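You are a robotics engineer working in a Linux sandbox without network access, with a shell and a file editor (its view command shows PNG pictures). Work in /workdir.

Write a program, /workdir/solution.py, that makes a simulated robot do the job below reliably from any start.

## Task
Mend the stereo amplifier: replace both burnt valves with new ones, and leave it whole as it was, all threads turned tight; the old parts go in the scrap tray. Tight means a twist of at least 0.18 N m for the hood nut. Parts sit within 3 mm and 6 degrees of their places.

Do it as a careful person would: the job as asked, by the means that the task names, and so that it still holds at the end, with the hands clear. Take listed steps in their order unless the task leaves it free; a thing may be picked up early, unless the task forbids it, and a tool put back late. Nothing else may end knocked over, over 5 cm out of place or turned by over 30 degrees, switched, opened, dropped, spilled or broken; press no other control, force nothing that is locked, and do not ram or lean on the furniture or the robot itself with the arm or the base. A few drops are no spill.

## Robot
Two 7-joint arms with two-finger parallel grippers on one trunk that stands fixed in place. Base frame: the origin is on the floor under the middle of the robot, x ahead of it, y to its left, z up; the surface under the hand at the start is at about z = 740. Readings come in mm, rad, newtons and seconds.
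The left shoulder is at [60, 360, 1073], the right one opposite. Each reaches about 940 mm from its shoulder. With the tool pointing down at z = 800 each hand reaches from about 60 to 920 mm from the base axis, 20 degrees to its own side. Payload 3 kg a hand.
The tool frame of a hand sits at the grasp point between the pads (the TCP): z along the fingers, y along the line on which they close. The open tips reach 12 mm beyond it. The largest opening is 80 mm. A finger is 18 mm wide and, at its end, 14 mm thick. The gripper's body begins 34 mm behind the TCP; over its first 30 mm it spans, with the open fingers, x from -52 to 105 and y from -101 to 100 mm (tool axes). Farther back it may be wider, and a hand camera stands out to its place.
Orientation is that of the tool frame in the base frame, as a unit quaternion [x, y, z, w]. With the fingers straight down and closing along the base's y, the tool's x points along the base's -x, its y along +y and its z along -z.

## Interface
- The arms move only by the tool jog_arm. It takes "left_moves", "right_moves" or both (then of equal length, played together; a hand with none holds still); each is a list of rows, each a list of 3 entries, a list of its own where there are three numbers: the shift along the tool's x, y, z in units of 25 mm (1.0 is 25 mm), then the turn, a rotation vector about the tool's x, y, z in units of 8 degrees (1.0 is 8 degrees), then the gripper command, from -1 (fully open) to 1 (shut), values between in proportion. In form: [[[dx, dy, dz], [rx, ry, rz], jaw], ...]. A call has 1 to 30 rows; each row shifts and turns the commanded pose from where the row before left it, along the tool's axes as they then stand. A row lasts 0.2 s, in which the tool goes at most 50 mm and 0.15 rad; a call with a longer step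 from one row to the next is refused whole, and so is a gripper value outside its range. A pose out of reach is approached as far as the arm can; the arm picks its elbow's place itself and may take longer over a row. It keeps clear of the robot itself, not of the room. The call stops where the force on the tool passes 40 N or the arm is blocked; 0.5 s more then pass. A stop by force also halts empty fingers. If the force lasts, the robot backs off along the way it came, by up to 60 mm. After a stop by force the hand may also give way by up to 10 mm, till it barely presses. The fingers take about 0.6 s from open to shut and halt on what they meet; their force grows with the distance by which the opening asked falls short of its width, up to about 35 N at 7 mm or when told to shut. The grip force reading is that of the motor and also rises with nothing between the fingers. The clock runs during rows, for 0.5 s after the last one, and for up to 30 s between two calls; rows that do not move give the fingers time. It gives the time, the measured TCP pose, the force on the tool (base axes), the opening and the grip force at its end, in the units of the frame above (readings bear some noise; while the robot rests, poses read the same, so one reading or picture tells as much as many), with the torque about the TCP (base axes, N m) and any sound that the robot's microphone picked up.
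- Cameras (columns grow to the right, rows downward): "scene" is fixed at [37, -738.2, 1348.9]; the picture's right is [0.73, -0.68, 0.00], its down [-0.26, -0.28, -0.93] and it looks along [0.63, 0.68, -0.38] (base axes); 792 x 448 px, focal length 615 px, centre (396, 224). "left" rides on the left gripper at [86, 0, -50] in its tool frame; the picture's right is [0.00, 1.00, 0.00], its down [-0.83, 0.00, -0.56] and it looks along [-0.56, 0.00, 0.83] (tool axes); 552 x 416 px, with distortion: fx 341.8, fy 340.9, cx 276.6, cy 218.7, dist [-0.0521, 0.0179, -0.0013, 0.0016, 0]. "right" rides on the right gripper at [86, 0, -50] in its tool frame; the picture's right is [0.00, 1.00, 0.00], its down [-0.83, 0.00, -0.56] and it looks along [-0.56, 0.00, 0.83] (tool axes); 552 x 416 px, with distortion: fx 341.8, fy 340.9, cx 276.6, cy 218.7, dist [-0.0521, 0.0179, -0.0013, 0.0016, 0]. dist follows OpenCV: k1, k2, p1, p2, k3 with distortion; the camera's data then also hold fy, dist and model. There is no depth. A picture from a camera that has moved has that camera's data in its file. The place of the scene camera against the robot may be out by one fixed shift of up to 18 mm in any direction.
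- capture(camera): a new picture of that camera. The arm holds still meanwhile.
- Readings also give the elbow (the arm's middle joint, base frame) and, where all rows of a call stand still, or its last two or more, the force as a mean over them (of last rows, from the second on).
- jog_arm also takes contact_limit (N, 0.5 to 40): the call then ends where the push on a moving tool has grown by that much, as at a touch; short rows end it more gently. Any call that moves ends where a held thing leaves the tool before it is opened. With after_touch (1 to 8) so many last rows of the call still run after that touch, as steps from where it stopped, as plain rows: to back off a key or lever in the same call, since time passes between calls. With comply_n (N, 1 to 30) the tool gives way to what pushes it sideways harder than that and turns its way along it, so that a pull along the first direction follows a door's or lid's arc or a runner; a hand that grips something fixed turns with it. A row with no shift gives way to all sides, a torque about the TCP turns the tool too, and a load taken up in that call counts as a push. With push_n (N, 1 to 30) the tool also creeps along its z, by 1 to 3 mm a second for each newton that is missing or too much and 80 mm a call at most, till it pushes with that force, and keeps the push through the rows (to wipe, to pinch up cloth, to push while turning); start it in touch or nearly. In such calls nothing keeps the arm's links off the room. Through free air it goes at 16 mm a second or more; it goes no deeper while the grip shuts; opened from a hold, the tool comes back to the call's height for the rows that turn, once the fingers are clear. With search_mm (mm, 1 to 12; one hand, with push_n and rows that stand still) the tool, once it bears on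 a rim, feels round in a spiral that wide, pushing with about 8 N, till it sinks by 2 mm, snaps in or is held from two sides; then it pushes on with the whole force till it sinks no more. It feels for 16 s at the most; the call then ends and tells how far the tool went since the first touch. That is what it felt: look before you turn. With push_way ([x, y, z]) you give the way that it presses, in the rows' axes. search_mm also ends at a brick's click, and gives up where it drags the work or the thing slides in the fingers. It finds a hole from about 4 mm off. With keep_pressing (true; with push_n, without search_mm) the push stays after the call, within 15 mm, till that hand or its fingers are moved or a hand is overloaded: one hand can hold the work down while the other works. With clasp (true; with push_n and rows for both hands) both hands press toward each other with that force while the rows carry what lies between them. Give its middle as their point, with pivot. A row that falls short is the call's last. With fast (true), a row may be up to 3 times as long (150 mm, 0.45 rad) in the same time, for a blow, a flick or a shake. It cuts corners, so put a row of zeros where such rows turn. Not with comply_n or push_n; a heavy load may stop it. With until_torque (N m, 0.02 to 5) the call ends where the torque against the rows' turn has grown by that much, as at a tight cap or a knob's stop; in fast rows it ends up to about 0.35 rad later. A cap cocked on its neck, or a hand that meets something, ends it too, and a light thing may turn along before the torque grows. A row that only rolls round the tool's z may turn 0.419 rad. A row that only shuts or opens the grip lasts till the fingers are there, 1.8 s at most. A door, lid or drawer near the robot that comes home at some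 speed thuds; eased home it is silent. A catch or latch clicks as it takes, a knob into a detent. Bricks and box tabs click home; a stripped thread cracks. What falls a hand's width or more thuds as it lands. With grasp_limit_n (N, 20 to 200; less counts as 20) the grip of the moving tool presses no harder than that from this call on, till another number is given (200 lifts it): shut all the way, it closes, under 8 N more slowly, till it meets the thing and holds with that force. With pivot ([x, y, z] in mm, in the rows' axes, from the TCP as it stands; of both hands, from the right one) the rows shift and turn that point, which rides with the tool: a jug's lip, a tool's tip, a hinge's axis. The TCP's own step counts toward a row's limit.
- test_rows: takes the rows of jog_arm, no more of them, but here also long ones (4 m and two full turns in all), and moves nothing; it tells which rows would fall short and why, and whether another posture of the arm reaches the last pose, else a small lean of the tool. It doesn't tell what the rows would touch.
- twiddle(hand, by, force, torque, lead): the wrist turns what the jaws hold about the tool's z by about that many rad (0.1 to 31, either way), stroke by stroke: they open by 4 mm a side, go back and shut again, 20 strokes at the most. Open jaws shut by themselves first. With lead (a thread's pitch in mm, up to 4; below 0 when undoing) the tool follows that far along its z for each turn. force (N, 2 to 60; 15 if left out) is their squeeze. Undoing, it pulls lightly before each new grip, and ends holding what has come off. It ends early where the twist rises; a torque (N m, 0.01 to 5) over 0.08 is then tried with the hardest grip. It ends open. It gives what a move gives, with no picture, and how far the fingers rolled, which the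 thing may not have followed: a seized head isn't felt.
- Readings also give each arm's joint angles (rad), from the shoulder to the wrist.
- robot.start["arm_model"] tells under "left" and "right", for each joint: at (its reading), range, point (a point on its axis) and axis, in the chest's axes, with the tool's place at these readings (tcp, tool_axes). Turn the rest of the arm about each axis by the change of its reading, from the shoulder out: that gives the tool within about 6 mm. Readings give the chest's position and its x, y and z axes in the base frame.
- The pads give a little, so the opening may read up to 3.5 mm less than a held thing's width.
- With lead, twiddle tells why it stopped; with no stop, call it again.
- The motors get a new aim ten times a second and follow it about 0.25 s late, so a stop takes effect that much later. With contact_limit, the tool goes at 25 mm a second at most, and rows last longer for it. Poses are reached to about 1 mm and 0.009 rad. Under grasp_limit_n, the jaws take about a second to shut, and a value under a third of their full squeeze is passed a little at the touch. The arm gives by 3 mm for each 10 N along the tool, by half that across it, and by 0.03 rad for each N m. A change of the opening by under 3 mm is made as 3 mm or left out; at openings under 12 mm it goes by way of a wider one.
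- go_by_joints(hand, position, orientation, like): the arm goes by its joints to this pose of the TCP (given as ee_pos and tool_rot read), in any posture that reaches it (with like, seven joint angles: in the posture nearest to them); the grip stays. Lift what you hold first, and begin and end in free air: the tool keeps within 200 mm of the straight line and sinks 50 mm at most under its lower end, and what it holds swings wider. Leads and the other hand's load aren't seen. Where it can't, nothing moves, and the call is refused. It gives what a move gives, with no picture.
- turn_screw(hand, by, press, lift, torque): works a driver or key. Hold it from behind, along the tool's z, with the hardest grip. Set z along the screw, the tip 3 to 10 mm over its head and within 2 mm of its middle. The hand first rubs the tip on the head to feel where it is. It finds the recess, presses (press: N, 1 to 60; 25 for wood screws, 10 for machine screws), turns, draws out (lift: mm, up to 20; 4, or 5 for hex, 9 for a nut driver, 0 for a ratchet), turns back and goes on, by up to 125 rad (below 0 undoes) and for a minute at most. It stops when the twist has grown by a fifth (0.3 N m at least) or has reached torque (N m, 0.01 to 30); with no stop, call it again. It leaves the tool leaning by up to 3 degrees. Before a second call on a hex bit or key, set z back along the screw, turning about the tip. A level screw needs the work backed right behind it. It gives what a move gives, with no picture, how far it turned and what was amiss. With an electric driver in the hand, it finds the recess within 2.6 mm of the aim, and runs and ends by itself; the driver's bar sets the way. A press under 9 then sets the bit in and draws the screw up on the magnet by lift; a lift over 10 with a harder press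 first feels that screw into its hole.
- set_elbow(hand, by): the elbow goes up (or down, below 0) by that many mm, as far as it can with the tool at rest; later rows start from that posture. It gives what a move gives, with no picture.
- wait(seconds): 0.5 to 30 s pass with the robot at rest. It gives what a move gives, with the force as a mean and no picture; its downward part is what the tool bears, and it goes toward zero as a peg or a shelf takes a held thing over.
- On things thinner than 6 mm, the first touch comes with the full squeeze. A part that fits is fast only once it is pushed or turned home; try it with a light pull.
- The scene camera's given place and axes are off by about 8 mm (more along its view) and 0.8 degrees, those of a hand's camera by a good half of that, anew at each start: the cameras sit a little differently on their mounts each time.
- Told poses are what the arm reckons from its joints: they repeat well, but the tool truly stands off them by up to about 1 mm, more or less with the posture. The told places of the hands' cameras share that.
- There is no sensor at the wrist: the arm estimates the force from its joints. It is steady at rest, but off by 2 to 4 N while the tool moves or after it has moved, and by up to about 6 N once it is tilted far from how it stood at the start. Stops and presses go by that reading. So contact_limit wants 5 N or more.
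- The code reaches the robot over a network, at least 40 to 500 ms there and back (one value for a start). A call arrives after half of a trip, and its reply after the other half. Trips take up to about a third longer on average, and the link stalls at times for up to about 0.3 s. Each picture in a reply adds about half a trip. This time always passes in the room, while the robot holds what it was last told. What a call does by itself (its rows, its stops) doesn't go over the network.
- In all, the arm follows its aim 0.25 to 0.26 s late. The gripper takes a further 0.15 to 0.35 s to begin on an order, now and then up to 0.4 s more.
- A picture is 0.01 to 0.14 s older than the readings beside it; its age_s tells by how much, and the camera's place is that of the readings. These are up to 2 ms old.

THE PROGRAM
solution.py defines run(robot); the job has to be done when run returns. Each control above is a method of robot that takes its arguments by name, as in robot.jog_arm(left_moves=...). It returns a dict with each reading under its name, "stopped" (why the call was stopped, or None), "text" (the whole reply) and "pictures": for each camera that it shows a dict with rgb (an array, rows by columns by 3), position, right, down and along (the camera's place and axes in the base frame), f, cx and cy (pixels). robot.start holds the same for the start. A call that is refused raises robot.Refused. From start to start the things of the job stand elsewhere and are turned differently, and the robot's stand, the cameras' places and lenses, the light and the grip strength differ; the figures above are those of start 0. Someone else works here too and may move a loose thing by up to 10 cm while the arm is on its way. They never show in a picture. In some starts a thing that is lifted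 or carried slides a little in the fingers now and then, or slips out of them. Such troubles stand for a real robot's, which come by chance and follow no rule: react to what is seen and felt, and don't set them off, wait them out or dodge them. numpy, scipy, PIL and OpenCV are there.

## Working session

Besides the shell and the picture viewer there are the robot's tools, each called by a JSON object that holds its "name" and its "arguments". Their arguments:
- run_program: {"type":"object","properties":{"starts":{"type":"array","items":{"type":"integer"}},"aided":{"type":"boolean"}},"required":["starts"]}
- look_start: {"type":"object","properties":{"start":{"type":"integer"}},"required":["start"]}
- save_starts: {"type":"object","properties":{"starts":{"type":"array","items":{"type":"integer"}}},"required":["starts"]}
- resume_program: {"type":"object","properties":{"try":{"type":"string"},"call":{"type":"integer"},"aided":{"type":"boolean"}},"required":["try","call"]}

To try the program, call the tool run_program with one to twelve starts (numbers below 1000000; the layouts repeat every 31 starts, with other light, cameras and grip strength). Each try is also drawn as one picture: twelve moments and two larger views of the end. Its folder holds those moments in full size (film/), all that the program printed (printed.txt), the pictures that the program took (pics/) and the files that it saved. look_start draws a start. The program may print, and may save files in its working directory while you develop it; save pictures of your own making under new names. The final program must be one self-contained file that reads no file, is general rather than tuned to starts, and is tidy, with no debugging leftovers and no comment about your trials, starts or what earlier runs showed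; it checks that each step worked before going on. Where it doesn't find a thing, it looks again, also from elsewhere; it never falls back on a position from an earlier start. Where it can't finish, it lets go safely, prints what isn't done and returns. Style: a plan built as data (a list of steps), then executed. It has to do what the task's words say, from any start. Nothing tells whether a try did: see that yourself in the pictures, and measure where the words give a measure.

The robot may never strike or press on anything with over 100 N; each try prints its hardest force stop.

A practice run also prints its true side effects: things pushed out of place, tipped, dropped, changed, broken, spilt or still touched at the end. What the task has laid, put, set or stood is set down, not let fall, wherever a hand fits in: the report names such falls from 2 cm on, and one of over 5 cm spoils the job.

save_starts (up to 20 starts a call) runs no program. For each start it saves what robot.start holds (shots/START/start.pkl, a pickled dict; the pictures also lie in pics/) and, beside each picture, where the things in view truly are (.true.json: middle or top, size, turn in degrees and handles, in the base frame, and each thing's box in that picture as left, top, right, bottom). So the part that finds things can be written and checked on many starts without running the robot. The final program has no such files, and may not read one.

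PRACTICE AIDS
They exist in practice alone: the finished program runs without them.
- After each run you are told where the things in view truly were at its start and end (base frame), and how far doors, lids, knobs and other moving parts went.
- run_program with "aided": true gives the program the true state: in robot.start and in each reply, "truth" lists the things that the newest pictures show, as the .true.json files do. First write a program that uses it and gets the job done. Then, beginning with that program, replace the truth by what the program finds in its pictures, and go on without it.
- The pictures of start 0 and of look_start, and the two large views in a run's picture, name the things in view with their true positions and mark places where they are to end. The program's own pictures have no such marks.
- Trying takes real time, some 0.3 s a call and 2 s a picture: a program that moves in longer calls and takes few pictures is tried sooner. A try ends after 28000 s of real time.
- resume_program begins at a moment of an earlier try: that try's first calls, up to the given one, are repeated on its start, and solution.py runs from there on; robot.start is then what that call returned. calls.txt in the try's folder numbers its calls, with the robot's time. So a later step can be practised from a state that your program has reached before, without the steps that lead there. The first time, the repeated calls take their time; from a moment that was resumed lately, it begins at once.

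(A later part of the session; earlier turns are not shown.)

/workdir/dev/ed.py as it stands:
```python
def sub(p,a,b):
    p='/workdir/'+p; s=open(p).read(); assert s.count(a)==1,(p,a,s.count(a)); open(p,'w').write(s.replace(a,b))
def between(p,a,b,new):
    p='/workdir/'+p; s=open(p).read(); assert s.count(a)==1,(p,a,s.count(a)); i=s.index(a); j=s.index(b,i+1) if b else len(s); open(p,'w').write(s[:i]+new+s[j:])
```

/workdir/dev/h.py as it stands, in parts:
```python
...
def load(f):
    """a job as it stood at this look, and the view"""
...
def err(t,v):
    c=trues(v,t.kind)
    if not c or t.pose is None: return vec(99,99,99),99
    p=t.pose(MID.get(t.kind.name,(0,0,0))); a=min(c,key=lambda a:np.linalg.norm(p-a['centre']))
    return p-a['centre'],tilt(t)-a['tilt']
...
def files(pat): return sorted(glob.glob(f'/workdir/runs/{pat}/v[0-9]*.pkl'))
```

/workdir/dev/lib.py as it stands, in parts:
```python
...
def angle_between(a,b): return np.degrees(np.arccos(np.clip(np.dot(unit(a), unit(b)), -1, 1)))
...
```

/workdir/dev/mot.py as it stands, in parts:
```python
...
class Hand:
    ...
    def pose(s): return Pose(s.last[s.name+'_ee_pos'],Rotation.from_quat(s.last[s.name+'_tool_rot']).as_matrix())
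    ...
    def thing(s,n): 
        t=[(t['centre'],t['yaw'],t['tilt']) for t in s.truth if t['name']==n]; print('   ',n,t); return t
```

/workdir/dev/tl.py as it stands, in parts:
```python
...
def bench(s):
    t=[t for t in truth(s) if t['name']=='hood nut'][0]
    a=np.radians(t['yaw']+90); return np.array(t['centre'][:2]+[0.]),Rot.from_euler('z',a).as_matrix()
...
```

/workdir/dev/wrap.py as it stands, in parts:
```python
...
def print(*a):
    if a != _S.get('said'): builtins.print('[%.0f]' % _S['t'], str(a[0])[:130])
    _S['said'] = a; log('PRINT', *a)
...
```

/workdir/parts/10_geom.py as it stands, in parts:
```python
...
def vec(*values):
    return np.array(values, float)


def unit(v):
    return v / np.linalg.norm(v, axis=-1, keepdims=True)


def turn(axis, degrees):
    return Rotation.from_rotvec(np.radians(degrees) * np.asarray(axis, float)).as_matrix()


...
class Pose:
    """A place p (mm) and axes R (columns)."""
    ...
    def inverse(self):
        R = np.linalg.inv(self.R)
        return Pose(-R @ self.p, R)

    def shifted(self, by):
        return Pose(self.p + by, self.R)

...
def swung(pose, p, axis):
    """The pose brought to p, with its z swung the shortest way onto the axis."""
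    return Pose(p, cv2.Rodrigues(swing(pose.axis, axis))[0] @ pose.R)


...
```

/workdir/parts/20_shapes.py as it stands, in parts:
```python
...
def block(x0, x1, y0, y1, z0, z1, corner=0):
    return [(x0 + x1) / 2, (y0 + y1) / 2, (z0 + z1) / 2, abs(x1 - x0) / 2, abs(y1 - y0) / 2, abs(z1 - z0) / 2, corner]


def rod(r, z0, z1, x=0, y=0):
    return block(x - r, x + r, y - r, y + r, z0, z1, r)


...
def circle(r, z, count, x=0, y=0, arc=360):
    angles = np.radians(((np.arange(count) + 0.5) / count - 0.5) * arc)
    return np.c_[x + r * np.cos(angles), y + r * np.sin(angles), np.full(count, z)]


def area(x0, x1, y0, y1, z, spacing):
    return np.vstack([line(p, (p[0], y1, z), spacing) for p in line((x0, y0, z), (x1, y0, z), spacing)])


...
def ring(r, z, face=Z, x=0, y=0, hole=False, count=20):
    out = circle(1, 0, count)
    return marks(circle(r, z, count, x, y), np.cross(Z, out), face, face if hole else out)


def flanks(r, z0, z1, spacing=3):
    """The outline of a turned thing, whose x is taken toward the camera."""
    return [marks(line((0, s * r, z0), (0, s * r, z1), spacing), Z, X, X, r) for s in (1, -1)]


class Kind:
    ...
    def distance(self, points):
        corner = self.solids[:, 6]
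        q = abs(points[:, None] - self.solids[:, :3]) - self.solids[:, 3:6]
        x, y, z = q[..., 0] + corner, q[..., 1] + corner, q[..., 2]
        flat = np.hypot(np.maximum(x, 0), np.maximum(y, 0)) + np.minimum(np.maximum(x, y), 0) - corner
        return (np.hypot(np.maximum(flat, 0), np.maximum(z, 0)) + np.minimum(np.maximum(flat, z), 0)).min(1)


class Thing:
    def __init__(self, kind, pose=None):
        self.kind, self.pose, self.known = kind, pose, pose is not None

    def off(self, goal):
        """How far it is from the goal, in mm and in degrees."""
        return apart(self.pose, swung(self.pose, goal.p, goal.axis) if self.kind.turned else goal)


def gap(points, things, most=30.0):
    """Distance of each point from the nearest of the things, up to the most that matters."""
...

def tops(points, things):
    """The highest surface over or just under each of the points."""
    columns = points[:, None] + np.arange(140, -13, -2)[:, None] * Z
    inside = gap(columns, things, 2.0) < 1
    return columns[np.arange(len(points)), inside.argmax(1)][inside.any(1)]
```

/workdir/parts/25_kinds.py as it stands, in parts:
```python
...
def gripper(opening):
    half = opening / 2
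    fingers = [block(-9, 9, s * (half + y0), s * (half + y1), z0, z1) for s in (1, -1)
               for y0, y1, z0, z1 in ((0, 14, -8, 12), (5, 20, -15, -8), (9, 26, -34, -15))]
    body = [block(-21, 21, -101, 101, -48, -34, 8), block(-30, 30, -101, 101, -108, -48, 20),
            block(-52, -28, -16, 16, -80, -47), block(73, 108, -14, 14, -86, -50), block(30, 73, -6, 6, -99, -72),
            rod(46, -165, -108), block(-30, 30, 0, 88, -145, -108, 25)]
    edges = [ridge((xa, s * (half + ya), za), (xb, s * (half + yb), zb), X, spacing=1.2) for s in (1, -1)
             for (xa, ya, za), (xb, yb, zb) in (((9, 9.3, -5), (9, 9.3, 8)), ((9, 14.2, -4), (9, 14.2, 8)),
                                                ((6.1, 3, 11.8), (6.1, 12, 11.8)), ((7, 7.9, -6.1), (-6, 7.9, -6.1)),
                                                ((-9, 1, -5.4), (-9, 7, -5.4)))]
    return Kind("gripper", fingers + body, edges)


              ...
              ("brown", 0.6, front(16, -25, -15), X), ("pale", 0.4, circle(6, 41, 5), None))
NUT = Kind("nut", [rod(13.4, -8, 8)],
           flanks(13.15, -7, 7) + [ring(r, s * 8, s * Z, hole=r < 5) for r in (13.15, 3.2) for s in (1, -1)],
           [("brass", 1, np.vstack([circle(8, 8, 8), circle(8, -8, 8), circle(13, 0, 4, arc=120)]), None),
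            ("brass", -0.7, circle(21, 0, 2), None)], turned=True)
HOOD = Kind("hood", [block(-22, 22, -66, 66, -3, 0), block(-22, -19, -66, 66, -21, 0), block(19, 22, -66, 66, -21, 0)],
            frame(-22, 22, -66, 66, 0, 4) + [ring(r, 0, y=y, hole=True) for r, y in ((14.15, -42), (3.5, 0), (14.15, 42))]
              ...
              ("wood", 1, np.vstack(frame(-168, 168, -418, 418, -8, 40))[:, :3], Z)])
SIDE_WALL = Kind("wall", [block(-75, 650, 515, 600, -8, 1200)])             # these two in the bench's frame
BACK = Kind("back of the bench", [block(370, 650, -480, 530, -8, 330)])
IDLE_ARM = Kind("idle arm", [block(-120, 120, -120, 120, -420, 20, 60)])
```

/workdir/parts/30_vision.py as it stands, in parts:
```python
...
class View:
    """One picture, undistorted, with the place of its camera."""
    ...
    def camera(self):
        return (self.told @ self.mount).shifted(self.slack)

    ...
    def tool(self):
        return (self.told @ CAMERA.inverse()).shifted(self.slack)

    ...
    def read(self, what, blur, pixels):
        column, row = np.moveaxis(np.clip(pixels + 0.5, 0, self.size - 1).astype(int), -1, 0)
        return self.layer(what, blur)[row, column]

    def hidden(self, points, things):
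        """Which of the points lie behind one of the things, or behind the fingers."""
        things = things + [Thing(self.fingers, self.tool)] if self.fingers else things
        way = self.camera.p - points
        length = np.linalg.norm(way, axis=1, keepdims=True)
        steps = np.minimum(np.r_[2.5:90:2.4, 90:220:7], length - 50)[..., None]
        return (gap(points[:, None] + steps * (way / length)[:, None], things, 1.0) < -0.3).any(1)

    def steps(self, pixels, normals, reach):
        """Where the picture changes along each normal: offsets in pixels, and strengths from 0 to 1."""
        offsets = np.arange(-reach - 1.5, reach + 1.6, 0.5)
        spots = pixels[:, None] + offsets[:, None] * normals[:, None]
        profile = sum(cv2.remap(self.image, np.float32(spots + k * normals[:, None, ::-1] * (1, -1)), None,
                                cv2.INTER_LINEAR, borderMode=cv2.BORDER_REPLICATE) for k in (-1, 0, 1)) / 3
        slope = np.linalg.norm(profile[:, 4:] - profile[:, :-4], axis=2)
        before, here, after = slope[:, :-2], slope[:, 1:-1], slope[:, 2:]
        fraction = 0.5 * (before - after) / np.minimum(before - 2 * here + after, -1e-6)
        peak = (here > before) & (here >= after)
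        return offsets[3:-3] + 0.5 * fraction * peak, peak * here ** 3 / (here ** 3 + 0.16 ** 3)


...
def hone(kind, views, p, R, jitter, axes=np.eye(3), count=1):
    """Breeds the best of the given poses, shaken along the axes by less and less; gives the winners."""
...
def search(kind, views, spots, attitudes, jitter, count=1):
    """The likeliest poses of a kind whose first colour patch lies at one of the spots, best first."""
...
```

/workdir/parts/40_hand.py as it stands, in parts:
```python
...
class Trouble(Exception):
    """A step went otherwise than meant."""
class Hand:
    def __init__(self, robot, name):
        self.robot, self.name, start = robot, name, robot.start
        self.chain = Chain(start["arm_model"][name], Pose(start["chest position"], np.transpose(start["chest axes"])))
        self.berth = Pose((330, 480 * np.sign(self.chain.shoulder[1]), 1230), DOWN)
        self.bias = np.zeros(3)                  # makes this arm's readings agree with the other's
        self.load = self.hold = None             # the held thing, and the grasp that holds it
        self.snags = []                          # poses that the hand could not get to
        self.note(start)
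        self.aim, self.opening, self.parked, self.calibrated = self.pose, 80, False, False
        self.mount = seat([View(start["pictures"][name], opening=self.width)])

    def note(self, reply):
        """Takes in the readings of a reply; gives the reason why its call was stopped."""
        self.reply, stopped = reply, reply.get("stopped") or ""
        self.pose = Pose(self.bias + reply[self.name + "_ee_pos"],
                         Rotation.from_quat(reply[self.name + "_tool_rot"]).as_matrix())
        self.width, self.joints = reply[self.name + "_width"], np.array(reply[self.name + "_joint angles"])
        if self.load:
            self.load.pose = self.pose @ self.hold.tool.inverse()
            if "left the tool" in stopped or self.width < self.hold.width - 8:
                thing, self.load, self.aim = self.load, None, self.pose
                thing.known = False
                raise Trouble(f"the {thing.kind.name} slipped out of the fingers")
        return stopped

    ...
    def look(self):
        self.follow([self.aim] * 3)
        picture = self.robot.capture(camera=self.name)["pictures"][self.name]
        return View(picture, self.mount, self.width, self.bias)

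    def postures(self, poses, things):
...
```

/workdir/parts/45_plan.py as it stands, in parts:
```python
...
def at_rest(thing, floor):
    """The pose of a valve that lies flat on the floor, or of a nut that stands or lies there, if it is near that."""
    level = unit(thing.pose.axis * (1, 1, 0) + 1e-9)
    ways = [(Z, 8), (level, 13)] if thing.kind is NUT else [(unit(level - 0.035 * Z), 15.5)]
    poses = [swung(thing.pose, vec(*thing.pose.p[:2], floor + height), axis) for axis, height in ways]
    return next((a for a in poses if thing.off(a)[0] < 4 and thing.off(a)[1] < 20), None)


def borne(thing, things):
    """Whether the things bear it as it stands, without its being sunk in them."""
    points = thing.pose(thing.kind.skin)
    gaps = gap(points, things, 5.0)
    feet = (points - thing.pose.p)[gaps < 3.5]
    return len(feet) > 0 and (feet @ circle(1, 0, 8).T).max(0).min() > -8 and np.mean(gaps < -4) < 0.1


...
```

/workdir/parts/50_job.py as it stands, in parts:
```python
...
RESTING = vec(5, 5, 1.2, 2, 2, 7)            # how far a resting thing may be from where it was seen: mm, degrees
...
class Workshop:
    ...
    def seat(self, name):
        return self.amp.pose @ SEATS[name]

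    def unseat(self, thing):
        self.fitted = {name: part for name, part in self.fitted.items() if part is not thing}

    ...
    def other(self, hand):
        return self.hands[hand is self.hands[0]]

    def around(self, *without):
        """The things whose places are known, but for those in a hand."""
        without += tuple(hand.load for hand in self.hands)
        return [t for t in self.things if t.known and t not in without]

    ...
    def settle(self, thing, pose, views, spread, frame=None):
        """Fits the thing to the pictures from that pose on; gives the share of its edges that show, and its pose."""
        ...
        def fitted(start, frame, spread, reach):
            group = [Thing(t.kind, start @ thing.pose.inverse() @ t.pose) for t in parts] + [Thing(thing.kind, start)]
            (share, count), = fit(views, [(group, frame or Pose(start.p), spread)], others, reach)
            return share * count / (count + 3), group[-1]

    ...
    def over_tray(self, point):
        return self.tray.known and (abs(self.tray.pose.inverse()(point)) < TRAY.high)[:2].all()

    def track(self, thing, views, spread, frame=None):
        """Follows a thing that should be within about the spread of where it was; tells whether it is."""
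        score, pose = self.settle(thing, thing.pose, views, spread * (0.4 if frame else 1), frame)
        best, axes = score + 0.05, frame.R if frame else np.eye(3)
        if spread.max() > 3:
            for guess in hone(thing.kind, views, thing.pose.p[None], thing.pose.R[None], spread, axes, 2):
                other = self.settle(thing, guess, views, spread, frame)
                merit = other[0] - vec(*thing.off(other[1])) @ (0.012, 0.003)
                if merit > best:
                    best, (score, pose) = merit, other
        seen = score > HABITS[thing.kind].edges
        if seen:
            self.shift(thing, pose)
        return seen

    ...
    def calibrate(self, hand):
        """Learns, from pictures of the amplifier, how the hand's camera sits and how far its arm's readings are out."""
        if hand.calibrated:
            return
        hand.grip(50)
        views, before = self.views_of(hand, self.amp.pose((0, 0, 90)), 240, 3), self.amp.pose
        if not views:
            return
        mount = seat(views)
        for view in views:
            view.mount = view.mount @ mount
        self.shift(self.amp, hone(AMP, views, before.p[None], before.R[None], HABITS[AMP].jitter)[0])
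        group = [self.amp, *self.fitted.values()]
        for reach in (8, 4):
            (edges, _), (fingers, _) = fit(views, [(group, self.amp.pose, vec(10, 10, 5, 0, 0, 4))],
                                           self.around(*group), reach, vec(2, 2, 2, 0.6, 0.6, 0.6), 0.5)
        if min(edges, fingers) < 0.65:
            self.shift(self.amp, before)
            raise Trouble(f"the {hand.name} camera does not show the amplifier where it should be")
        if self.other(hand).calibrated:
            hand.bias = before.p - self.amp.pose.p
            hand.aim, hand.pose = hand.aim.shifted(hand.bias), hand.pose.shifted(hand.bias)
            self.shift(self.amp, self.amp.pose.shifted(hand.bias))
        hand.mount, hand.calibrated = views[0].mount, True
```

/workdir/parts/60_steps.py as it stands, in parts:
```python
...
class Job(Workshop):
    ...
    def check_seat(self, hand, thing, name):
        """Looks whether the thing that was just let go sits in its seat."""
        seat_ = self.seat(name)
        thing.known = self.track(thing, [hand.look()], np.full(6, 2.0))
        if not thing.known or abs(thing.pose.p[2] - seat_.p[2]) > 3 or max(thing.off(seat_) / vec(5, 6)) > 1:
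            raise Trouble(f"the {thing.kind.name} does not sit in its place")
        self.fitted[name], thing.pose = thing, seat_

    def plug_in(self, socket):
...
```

```bash
cd /workdir; cp -r parts parts_020; cat > dev/c1.py <<'E'
exec(open('/workdir/dev/ed.py').read())
# shapes
sub('parts/20_shapes.py','''        return (np.hypot(np.maximum(flat, 0), np.maximum(z, 0)) + np.minimum(np.maximum(flat, z), 0)).min(1)
''','''        return (np.hypot(np.maximum(flat, 0), np.maximum(z, 0)) + np.minimum(np.maximum(flat, z), 0)).min(1)

    def pierced(self, starts, ends):
        """Which of the straight lines pass through one of the solids."""
        way = ends - starts + 1e-9
        sides = [(self.solids[:, :3] + s * (self.solids[:, 3:6] - 0.3) - starts[:, None]) / way[:, None] for s in (-1, 1)]
        enter, leave = np.maximum(np.minimum(*sides).max(2), 0), np.minimum(np.maximum(*sides).min(2), 1)
        ray, box = np.nonzero(enter < leave)
        shares = np.linspace(enter[ray, box], leave[ray, box], 7)[1:-1, :, None]
        inside = self.distance((starts[ray] + shares * way[ray]).reshape(-1, 3)) < -0.3
        return np.isin(np.arange(len(starts)), ray[inside.reshape(5, -1).any(0)])
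''')
between('parts/20_shapes.py','def tops(',None,'''def tops(points, things):
    """The free level surfaces of upright things, over and under the points."""
    heights = {t.pose.p[2] + solid[2] + solid[5] for t in things for solid in t.kind.solids}
    spots = np.vstack([points * (1, 1, 0) + height * Z for height in heights])
    return spots[(gap(spots - Z, things, 1.0) < 0) & (gap(spots + 2 * Z, things, 1.0) > 0)]
''')
# kinds
sub('parts/25_kinds.py','''    fingers = [block(-9, 9, s * (half + y0), s * (half + y1), z0, z1) for s in (1, -1)
               for y0, y1, z0, z1 in ((0, 14, -8, 12), (5, 20, -15, -8), (9, 26, -34, -15))]''',
'''    fingers = [block(-x, x, s * (half + y0), s * (half + y1), z0, z1) for s in (1, -1)
               for x, y0, y1, z0, z1 in ((6.5, 0, 14, 9, 12), (9, 0, 14, -8, 9), (9, 5, 20, -15, -8), (9, 9, 26, -34, -15))]''')
between('parts/25_kinds.py','NUT = Kind(','HOOD = Kind(','''NUT = Kind("nut", [rod(13.3, -3, 8), rod(9, -8, -3)],
           flanks(13, -2, 7) + flanks(9, -7.5, -3.5, 2)
           + [ring(13.1, 8), ring(13.1, -3, -Z), ring(9, -8, -Z), ring(3, 8, hole=True), ring(2.9, -8, -Z, hole=True)],
           [("brass", 1, np.vstack([circle(8, 8, 8), circle(6, -8, 8), circle(13, 2, 4, arc=120)]), None),
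            ("brass", -0.7, circle(21, 0, 2), None)], turned=True)
''')
sub('parts/25_kinds.py','block(-75, 650, 515, 600, -8, 1200)','block(-65, 650, 526, 600, -8, 1200)')
# vision
between('parts/30_vision.py','        way = self.camera.p - points\n','    def steps(','''        way = unit(self.camera.p - points)
        rays = np.stack([points + 2.5 * way, self.camera.p - 50 * way])
        return np.any([np.zeros(len(points))] + [t.kind.pierced(*t.pose.inverse()(rays)) for t in things], 0)

''')
# hand
sub('parts/40_hand.py','''        self.bias = np.zeros(3)                  # makes this arm's readings agree with the other's
''','''        self.bias = np.zeros(3)                  # makes the told places of this hand's camera agree with the other's
        self.offset = np.zeros(3)                # makes the tool's readings agree with its camera's places
''')
sub('parts/40_hand.py','self.pose = Pose(self.bias + reply','self.pose = Pose(self.offset + reply')
sub('parts/40_hand.py','''        return View(picture, self.mount, self.width, self.bias)
''','''        view = View(picture, self.mount, self.width, self.bias)
        self.correct(view.tool.p - self.pose.p)
        return view

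    def correct(self, by):
        self.offset, self.aim = self.offset + by, self.aim.shifted(by)
        self.note(self.reply)
''')
sub('parts/50_job.py','''            hand.aim, hand.pose = hand.aim.shifted(hand.bias), hand.pose.shifted(hand.bias)
''','''            hand.correct(hand.bias)
''')
E
python dev/c1.py; cat dev/u2.py dev/u3.py
```

```text
# in-hand and approach tracking with true and with disturbed priors
exec(open('/workdir/dev/h.py').read())
rng=np.random.default_rng(1)
_s=Workshop.settle; L=[]
def st(self,*a,**k):
    r=_s(self,*a,**k); L.append(r[0]); return r
Workshop.settle=st
for f in files(sys.argv[1]):
    J,v=load(f); t=J.hand.load; fr=t and v.tool
    if not t: continue
    e0=err(t,v); p0=t.pose; out=[]
    for d in(np.zeros(6),(0,0,4,0,0,0),(3,0,-3,0,10,0),(-4,0,0,0,-15,0)):
        t.pose=v.tool.nudged(np.array(d,float))@v.tool.inverse()@p0; L.clear()
        ok=J.track(t,[v],IN_HAND,fr); e=err(t,v)
        out.append('%s %.1f %4.1f [%s]'%('ok ' if ok else 'BAD',np.linalg.norm(e[0]-e0[0]),e[1],' '.join('%.2f'%x for x in L)))
    print(v.name[-12:],t.kind.name[:5],'prior %.1f %4.1f'%(np.linalg.norm(e0[0]),e0[1]),*out,sep=' | ',flush=True)
# spot things in logged pictures: u3.py run kindname views...   (pairs joined by +)
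exec(open('/workdir/dev/h.py').read())
_s=Workshop.settle; L=[]
def st(self,thing,pose,views,*a,**k):
    r=_s(self,thing,pose,views,*a,**k); e=err(Thing(thing.kind,r[1]),views[-1])
    L.append('%.2f/%.2f/%d(%.0f,%.0f)'%(r[0],self.colouring(thing,r[1],views),borne(Thing(thing.kind,r[1]),self.around(thing)),np.linalg.norm(e[0]),e[1])); return r
Workshop.settle=st
for spec in sys.argv[3:]:
    JV=[load(f'/workdir/runs/{sys.argv[1]}/v{int(n):03d}.pkl') for n in spec.split('+')]; J=JV[-1][0]; views=[v for _,v in JV]
    ts=[t for t in J.things if t.kind.name.startswith(sys.argv[2]) and t not in J.fitted.values()]
    c=views[-1].camera; point=c.p+c.R[:,2]*(768-c.p[2])/c.R[2,2]
    J.tray.known=J.tray.pose is not None
    for t in ts: t.known=False
    for t in ts:
        L.clear(); t0=time.time(); ok=J.spot(t,views,point,170)
        print(spec,ok,ok and err(t,views[-1]),*L,'%.1fs'%(time.time()-t0),flush=True)
```

```bash
cd /workdir; cat > dev/c2.py <<'E'
exec(open('/workdir/dev/ed.py').read())
between('parts/45_plan.py','def at_rest(','def borne(','''def at_rest(thing, grounds, eye):
    """Yields poses in which a valve or the nut would rest on the grounds, and look from the eye much as it does."""
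    level, sight = unit(thing.pose.axis * (1, 1, 0) + 1e-9), unit(thing.pose.p - eye)
    ways = [(Z, 8), (-Z, 8), (level, 13)] if thing.kind is NUT else [(Z, 30), (unit(level - 0.035 * Z), 15.5)]
    for (axis, height), floor in product(ways, tops(thing.pose.p[None], grounds)[:, 2]):
        depth = (floor + height - thing.pose.p[2]) / min(sight[2], -0.1)
        if abs(depth) < 18 and axis @ thing.pose.axis > 0.94:
            yield swung(thing.pose, thing.pose.p + depth * sight, axis)


''')
between('parts/50_job.py','    def around(self','    # ----','''    def around(self, *without):
        """The things whose places are known, but for those in a hand; the large ones count even while in doubt."""
        without += tuple(hand.load for hand in self.hands)
        return [t for t in self.things if t not in without and (t.known or t.pose and t in (self.amp, self.tray))]

    def grounds(self, thing):
        """What the thing might rest on."""
        larger = (self.amp, self.tray, self.holder, self.hood) if thing.kind.turned else ()
        return [self.bench] + [t for t in self.around() if t in larger and t.pose.axis[2] > 0.99]

    def obstacles(self, hand, *without):
        room = [Thing(kind, self.bench.pose) for kind in (SIDE_WALL, BACK) if self.bench.known]
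        return self.around(*without) + room + [Thing(IDLE_ARM, self.other(hand).berth)]

''')
between('parts/50_job.py','        if thing.kind.turned and not frame:','        return share, swung(','''        if thing.kind.turned and not frame and thing not in self.fitted.values():
            for rest in at_rest(trial, self.grounds(thing), np.mean([view.camera.p for view in views], 0)):
                resting = fitted(rest, None, vec(2, 2, 0.7, 0, 0, 3), 4)
                if resting[0] > share - 0.12:
                    share, trial = resting
''')
between('parts/50_job.py','    def over_tray(','    def track(','')
between('parts/50_job.py','        grounds = [self.bench] + [t for t in (self.amp, self.tray, self.holder)','            if thing.pose and not thing.kind.turned','''        spots = tops(area(-radius, radius, -radius, radius, 0, 6) + middle, self.grounds(thing)) + habit.height * Z
        guesses = search(thing.kind, views, spots[gap(spots, alike, 12.0) > 10], habit.attitudes, habit.jitter, 4)
        if thing is self.nut:
            guesses += [guess @ Pose(R=turn(X, 180)) for guess in guesses]
        best = 0, None
        for guess in guesses:
''')
between('parts/60_steps.py','    def check_seat(','    def plug_in(','''    def check_seat(self, hand, thing, name):
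        """Looks whether the thing that was just let go sits in its seat."""
        seat_, self.fitted[name] = self.seat(name), thing
        thing.known = self.track(thing, [hand.look()], np.full(6, 2.0))
        if not thing.known or abs(thing.pose.p[2] - seat_.p[2]) > 3 or max(thing.off(seat_) / vec(5, 6)) > 1:
            self.unseat(thing)
            raise Trouble(f"the {thing.kind.name} does not sit in its place")
        thing.pose = seat_

''')
E
python dev/c2.py; export OMP_NUM_THREADS=1; (python dev/u3.py 020_start0 nut 45+46 47+48 43 45 47 48 49 > v/o1.txt &  python dev/u3.py 020_start8 new 4+5 > v/o2.txt; wait); cat v/o1.txt v/o2.txt; grep -n "look" runs/020_start8/log.txt | sed -n '20,34p' | cut -c1-90
```

```text
45+46 True (array([-1.62, -0.4 , -0.1 ]), np.float64(0.0)) 0.80/0.95/0(4,-169) 0.63/0.96/1(2,-180) 0.64/0.96/1(2,-180) 0.63/0.96/1(2,-180) 0.82/0.94/1(2,0) 0.82/0.94/1(2,0) 0.82/0.94/1(2,0) 0.82/0.94/1(2,0) 1.0s
47+48 True (array([-1.89, -1.71, -1.83]), np.float64(-171.45709465459421)) 0.81/0.91/1(3,-171) 0.68/0.92/1(2,-180) 0.67/0.92/1(2,-180) 0.67/0.92/1(2,-180) 0.76/0.92/1(2,0) 0.75/0.92/1(2,0) 0.77/0.92/1(2,0) 0.78/0.92/1(2,0) 1.0s
43 False False 0.0s
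45 True (array([-1.51, -0.27,  1.05]), np.float64(0.0)) 0.78/0.96/1(2,-180) 0.79/0.96/1(2,-180) 0.78/0.96/1(2,-180) 0.78/0.96/1(2,-180) 0.82/0.96/1(2,0) 0.83/0.96/1(2,0) 0.82/0.96/1(2,0) 0.82/0.96/1(2,0) 0.5s
47 True (array([-2.12, -0.6 ,  1.12]), np.float64(-180.0)) 0.84/0.88/1(2,-180) 0.84/0.88/1(2,-180) 0.84/0.88/1(2,-180) 0.84/0.88/1(2,-180) 0.69/0.90/1(3,0) 0.69/0.90/1(3,0) 0.69/0.90/1(3,0) 0.69/0.90/1(3,0) 0.5s
48 True (array([-1.86, -6.2 ,  5.02]), np.float64(-162.10222015033352)) 0.82/0.99/1(10,-162) 0.86/1.00/1(8,-162) 0.86/1.00/1(4,-163) 0.84/0.99/1(7,-160) 0.81/0.99/1(2,0) 0.81/0.99/1(2,0) 0.81/0.99/1(2,0) 0.81/0.99/1(2,0) 0.5s
49 True (array([-1.83, -0.87,  0.81]), np.float64(0.0)) 0.47/0.98/1(6,-180) 0.47/0.98/1(7,-180) 0.30/0.87/1(8,-90) 0.47/0.98/1(7,-180) 0.81/1.00/1(2,0) 0.47/0.88/1(4,-3) 0.23/0.72/1(10,-90) 0.81/1.00/1(2,0) 0.6s
4+5 True (array([ 0.94,  0.19, -0.36]), np.float64(0.004533979534173227)) 0.73/0.94/1(1,0) 0.73/0.94/1(1,0) 0.74/0.94/1(1,0) 0.74/0.94/1(1,0) 1.6s
4+5 False False 0.54/-0.11/1(20,0) 0.73/0.27/0(3,2) 0.32/0.63/0(39,72) 0.59/0.46/1(15,25) 1.1s
79: 135.3   look 18 right #78 [ 689.6 -171.6 1009. ] axis [ -5 -25 -97] w 50.0 q [ 0.   0.
85: 148.4   look 19 left #84 [ 690.3  176.9 1009.1] axis [-26   0 -97] w 50.0 q [-0.1  0.6
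86: 154.1   look 20 left #88 [ 688.3  175.3 1009.4] axis [  5  26 -96] w 50.0 q [-0.2  0.5
95: 162.7   look 21 left #93 [704.5   2.5 943.7] axis [   0    0 -100] w 46.9 q [ 0.1  0.8
104: 245.4   look 22 left #102 [705.5   2.3 945.1] axis [   0    0 -100] w 47.6 q [ 0.3  0
113: 329.8   look 23 left #111 [706.    2.2 947.3] axis [   0    0 -100] w 47.6 q [ 0.3  0
122: 414.7   look 24 left #120 [705.7   2.8 949.5] axis [   0    0 -100] w 48.3 q [ 0.3  0
133: 471.2   look 25 left #130 [814.4 210.2 792.8] axis [   1   -1 -100] w 25.5 q [ 0.1  1
141: 483.0   look 26 left #138 [812.3 212.2 818.7] axis [   0   -2 -100] w 41.6 q [ 0.1  1
148: 491.5   look 27 left #143 [704.6   2.6 920. ] axis [   0    0 -100] w 66.5 q [ 0.3  0
157: 507.2   look 28 left #151 [830.8 370.7 791.7] axis [   0    0 -100] w 43.8 q [-0.1  1
165: 519.0   look 29 left #159 [829.7 371.  817.8] axis [   0    0 -100] w 59.8 q [-0.1  1
172: 553.7   look 30 right #166 [723.1 -72.4 886.2] axis [-35  61 -71] w 50.0 q [ 0.   0.9
182: 568.8   look 31 right #174 [ 738.4 -313.8  869.8] axis [-33   0 -94] w 28.0 q [ 0.3  
193: 583.9   look 32 right #184 [ 732.1 -277.4 1009.3] axis [-26   1 -97] w 37.8 q [ 0.3  
```

```bash
cd /workdir; cat > dev/c3.py <<'E'
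exec(open('/workdir/dev/ed.py').read())
sub('parts/50_job.py','''        guesses = search(thing.kind, views, spots[gap(spots, alike, 12.0) > 10], habit.attitudes, habit.jitter, 4)
        if thing is self.nut:
            guesses += [guess @ Pose(R=turn(X, 180)) for guess in guesses]
        best = 0, None
        for guess in guesses:
''','''        best = 0, None
        for guess in search(thing.kind, views, spots[gap(spots, alike, 12.0) > 10], habit.attitudes, habit.jitter, 4):
''')
between('parts/50_job.py','        if spread.max() > 3:','                if merit > best:\n                    best, (score','''        if spread.max() > 3:
            guesses = hone(thing.kind, views, thing.pose.p[None], thing.pose.R[None], spread, axes, 2)
            if thing is self.nut and not frame:                # only from close by does it show which side is up
                guesses += [a @ Pose(R=turn(X, 180)) for a in (thing.pose, *guesses)]
            for guess in guesses:
                other = self.settle(thing, guess, views, spread, frame)
                shift, twist = thing.off(other[1])
                merit = other[0] - 0.012 * shift - 0.003 * min(twist, 180 - twist)
''')
E
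python dev/c3.py; cat > dev/u4.py <<'E'
# nut up/down at approach looks
exec(open('/workdir/dev/h.py').read())
_s=Workshop.settle; L=[]
def st(self,thing,pose,views,*a,**k):
    r=_s(self,thing,pose,views,*a,**k); L.append('%.2f(%d)'%(r[0],angle_between(r[1].axis,Z))); return r
Workshop.settle=st
for f in files(sys.argv[1]):
    J,v=load(f); t=J.nut
    if J.hand.load or t in J.fitted.values() or np.linalg.norm(v.tool((0,0,62))-t.pose.p)>25: continue
    for flip in (0,180):
        L.clear(); p0=t.pose; t.pose=p0@Pose(R=turn(X,flip)); ok=J.track(t,[v],RESTING); print(v.name[-14:],ok,*err(t,v),*L,flush=True); t.pose=p0
E
python dev/u4.py '020*'; python - <<'E'
import cv2
a=[cv2.imread(f'/workdir/runs/020_start8/a{n:03d}.jpg') for n in (4,5)]
import numpy as np
cv2.imwrite('/workdir/v/a.png',cv2.resize(np.hstack(a),None,fx=.7,fy=.7,interpolation=cv2.INTER_AREA))
E
```

```text
20_start0/v015 True [-1.9  -0.62  2.37] 0.0 0.92(0) 0.92(0) 0.92(0) 0.36(180) 0.36(180) 0.41(180)
20_start0/v015 True [-1.91 -0.62  2.38] 0.0 0.36(180) 0.41(180) 0.36(180) 0.92(0) 0.93(0) 0.92(0)
20_start0/v042 True [-2.12 -0.62  2.29] 0.0 0.89(0) 0.91(0) 0.90(0) 0.42(180) 0.42(180) 0.34(180)
20_start0/v042 True [-2.12 -0.61  2.29] 0.0 0.43(180) 0.41(180) 0.42(180) 0.89(0) 0.24(0) 0.25(0)
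20_start0/v049 True [-1.79 -0.76  0.73] 0.0 0.47(0) 0.47(0) 0.47(0) 0.81(180) 0.48(177) 0.35(180)
20_start0/v049 True [-1.79 -0.76  0.73] 0.0 0.81(180) 0.81(180) 0.81(180) 0.47(0) 0.44(0) 0.44(0)
0_start18/v012 True [-0.14 -1.13 -0.37] 0.0 0.87(0) 0.87(0) 0.87(0) 0.49(178) 0.40(180) 0.42(180)
0_start18/v012 True [-0.14 -1.13 -0.38] 0.0 0.49(178) 0.42(180) 0.41(180) 0.87(0) 0.87(0) 0.87(0)
0_start18/v041 True [-0.66 -0.26 -0.03] 0.0 0.87(0) 0.91(0) 0.91(0) 0.42(180) 0.42(180) 0.42(180)
0_start18/v041 True [-0.66 -0.26 -0.04] 0.0 0.42(180) 0.41(180) 0.41(180) 0.87(0) 0.41(7) 0.27(0)
0_start20/v015 True [ 0.02 -1.61  0.38] 0.0 0.89(0) 0.89(0) 0.89(0) 0.29(180) 0.29(180) 0.41(180)
0_start20/v015 True [ 0.02 -1.62  0.39] 0.0 0.29(180) 0.29(180) 0.41(180) 0.89(0) 0.88(0) 0.88(0)
0_start26/v015 True [-1.13  0.72  2.76] 0.0 0.93(0) 0.93(0) 0.93(0) 0.39(180) 0.37(180) 0.39(180)
0_start26/v015 True [-1.13  0.72  2.76] 0.0 0.40(180) 0.49(178) 0.37(180) 0.93(0) 0.26(0) 0.26(0)
0_start26/v040 True [-1.41  0.69  2.4 ] 0.0 0.93(0) 0.93(0) 0.93(0) 0.42(180) 0.42(180) 0.41(180)
0_start26/v040 True [-1.41  0.69  2.4 ] 0.0 0.42(180) 0.42(180) 0.42(180) 0.93(0) 0.24(0) 0.23(0)
20_start4/v015 True [-0.82 -0.65  1.25] 0.0 0.91(0) 0.91(0) 0.91(0) 0.39(180) 0.39(180) 0.39(180)
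20_start4/v015 True [-0.82 -0.65  1.25] 0.0 0.40(180) 0.42(180) 0.40(180) 0.91(0) 0.22(0) 0.91(0)
20_start4/v040 True [-0.88 -0.68  1.01] 0.0 0.92(0) 0.92(0) 0.90(0) 0.40(180) 0.41(180) 0.37(180)
20_start4/v040 True [-0.88 -0.67  1.  ] 0.0 0.41(180) 0.40(180) 0.40(180) 0.92(0) 0.17(0) 0.16(0)
20_start8/v026 True [0.1  1.45 0.84] 0.0 0.93(0) 0.93(0) 0.93(0) 0.39(180) 0.41(180) 0.41(180)
20_start8/v026 True [0.1  1.45 0.83] 0.0 0.39(180) 0.41(180) 0.41(180) 0.93(0) 0.93(0) 0.93(0)
20_start8/v052 True [0.14 1.74 0.96] 0.0 0.90(0) 0.90(0) 0.90(0) 0.37(180) 0.37(180) 0.40(180)
20_start8/v052 True [0.14 1.74 0.95] 0.0 0.37(180) 0.37(180) 0.40(180) 0.90(0) 0.90(0) 0.90(0)
```

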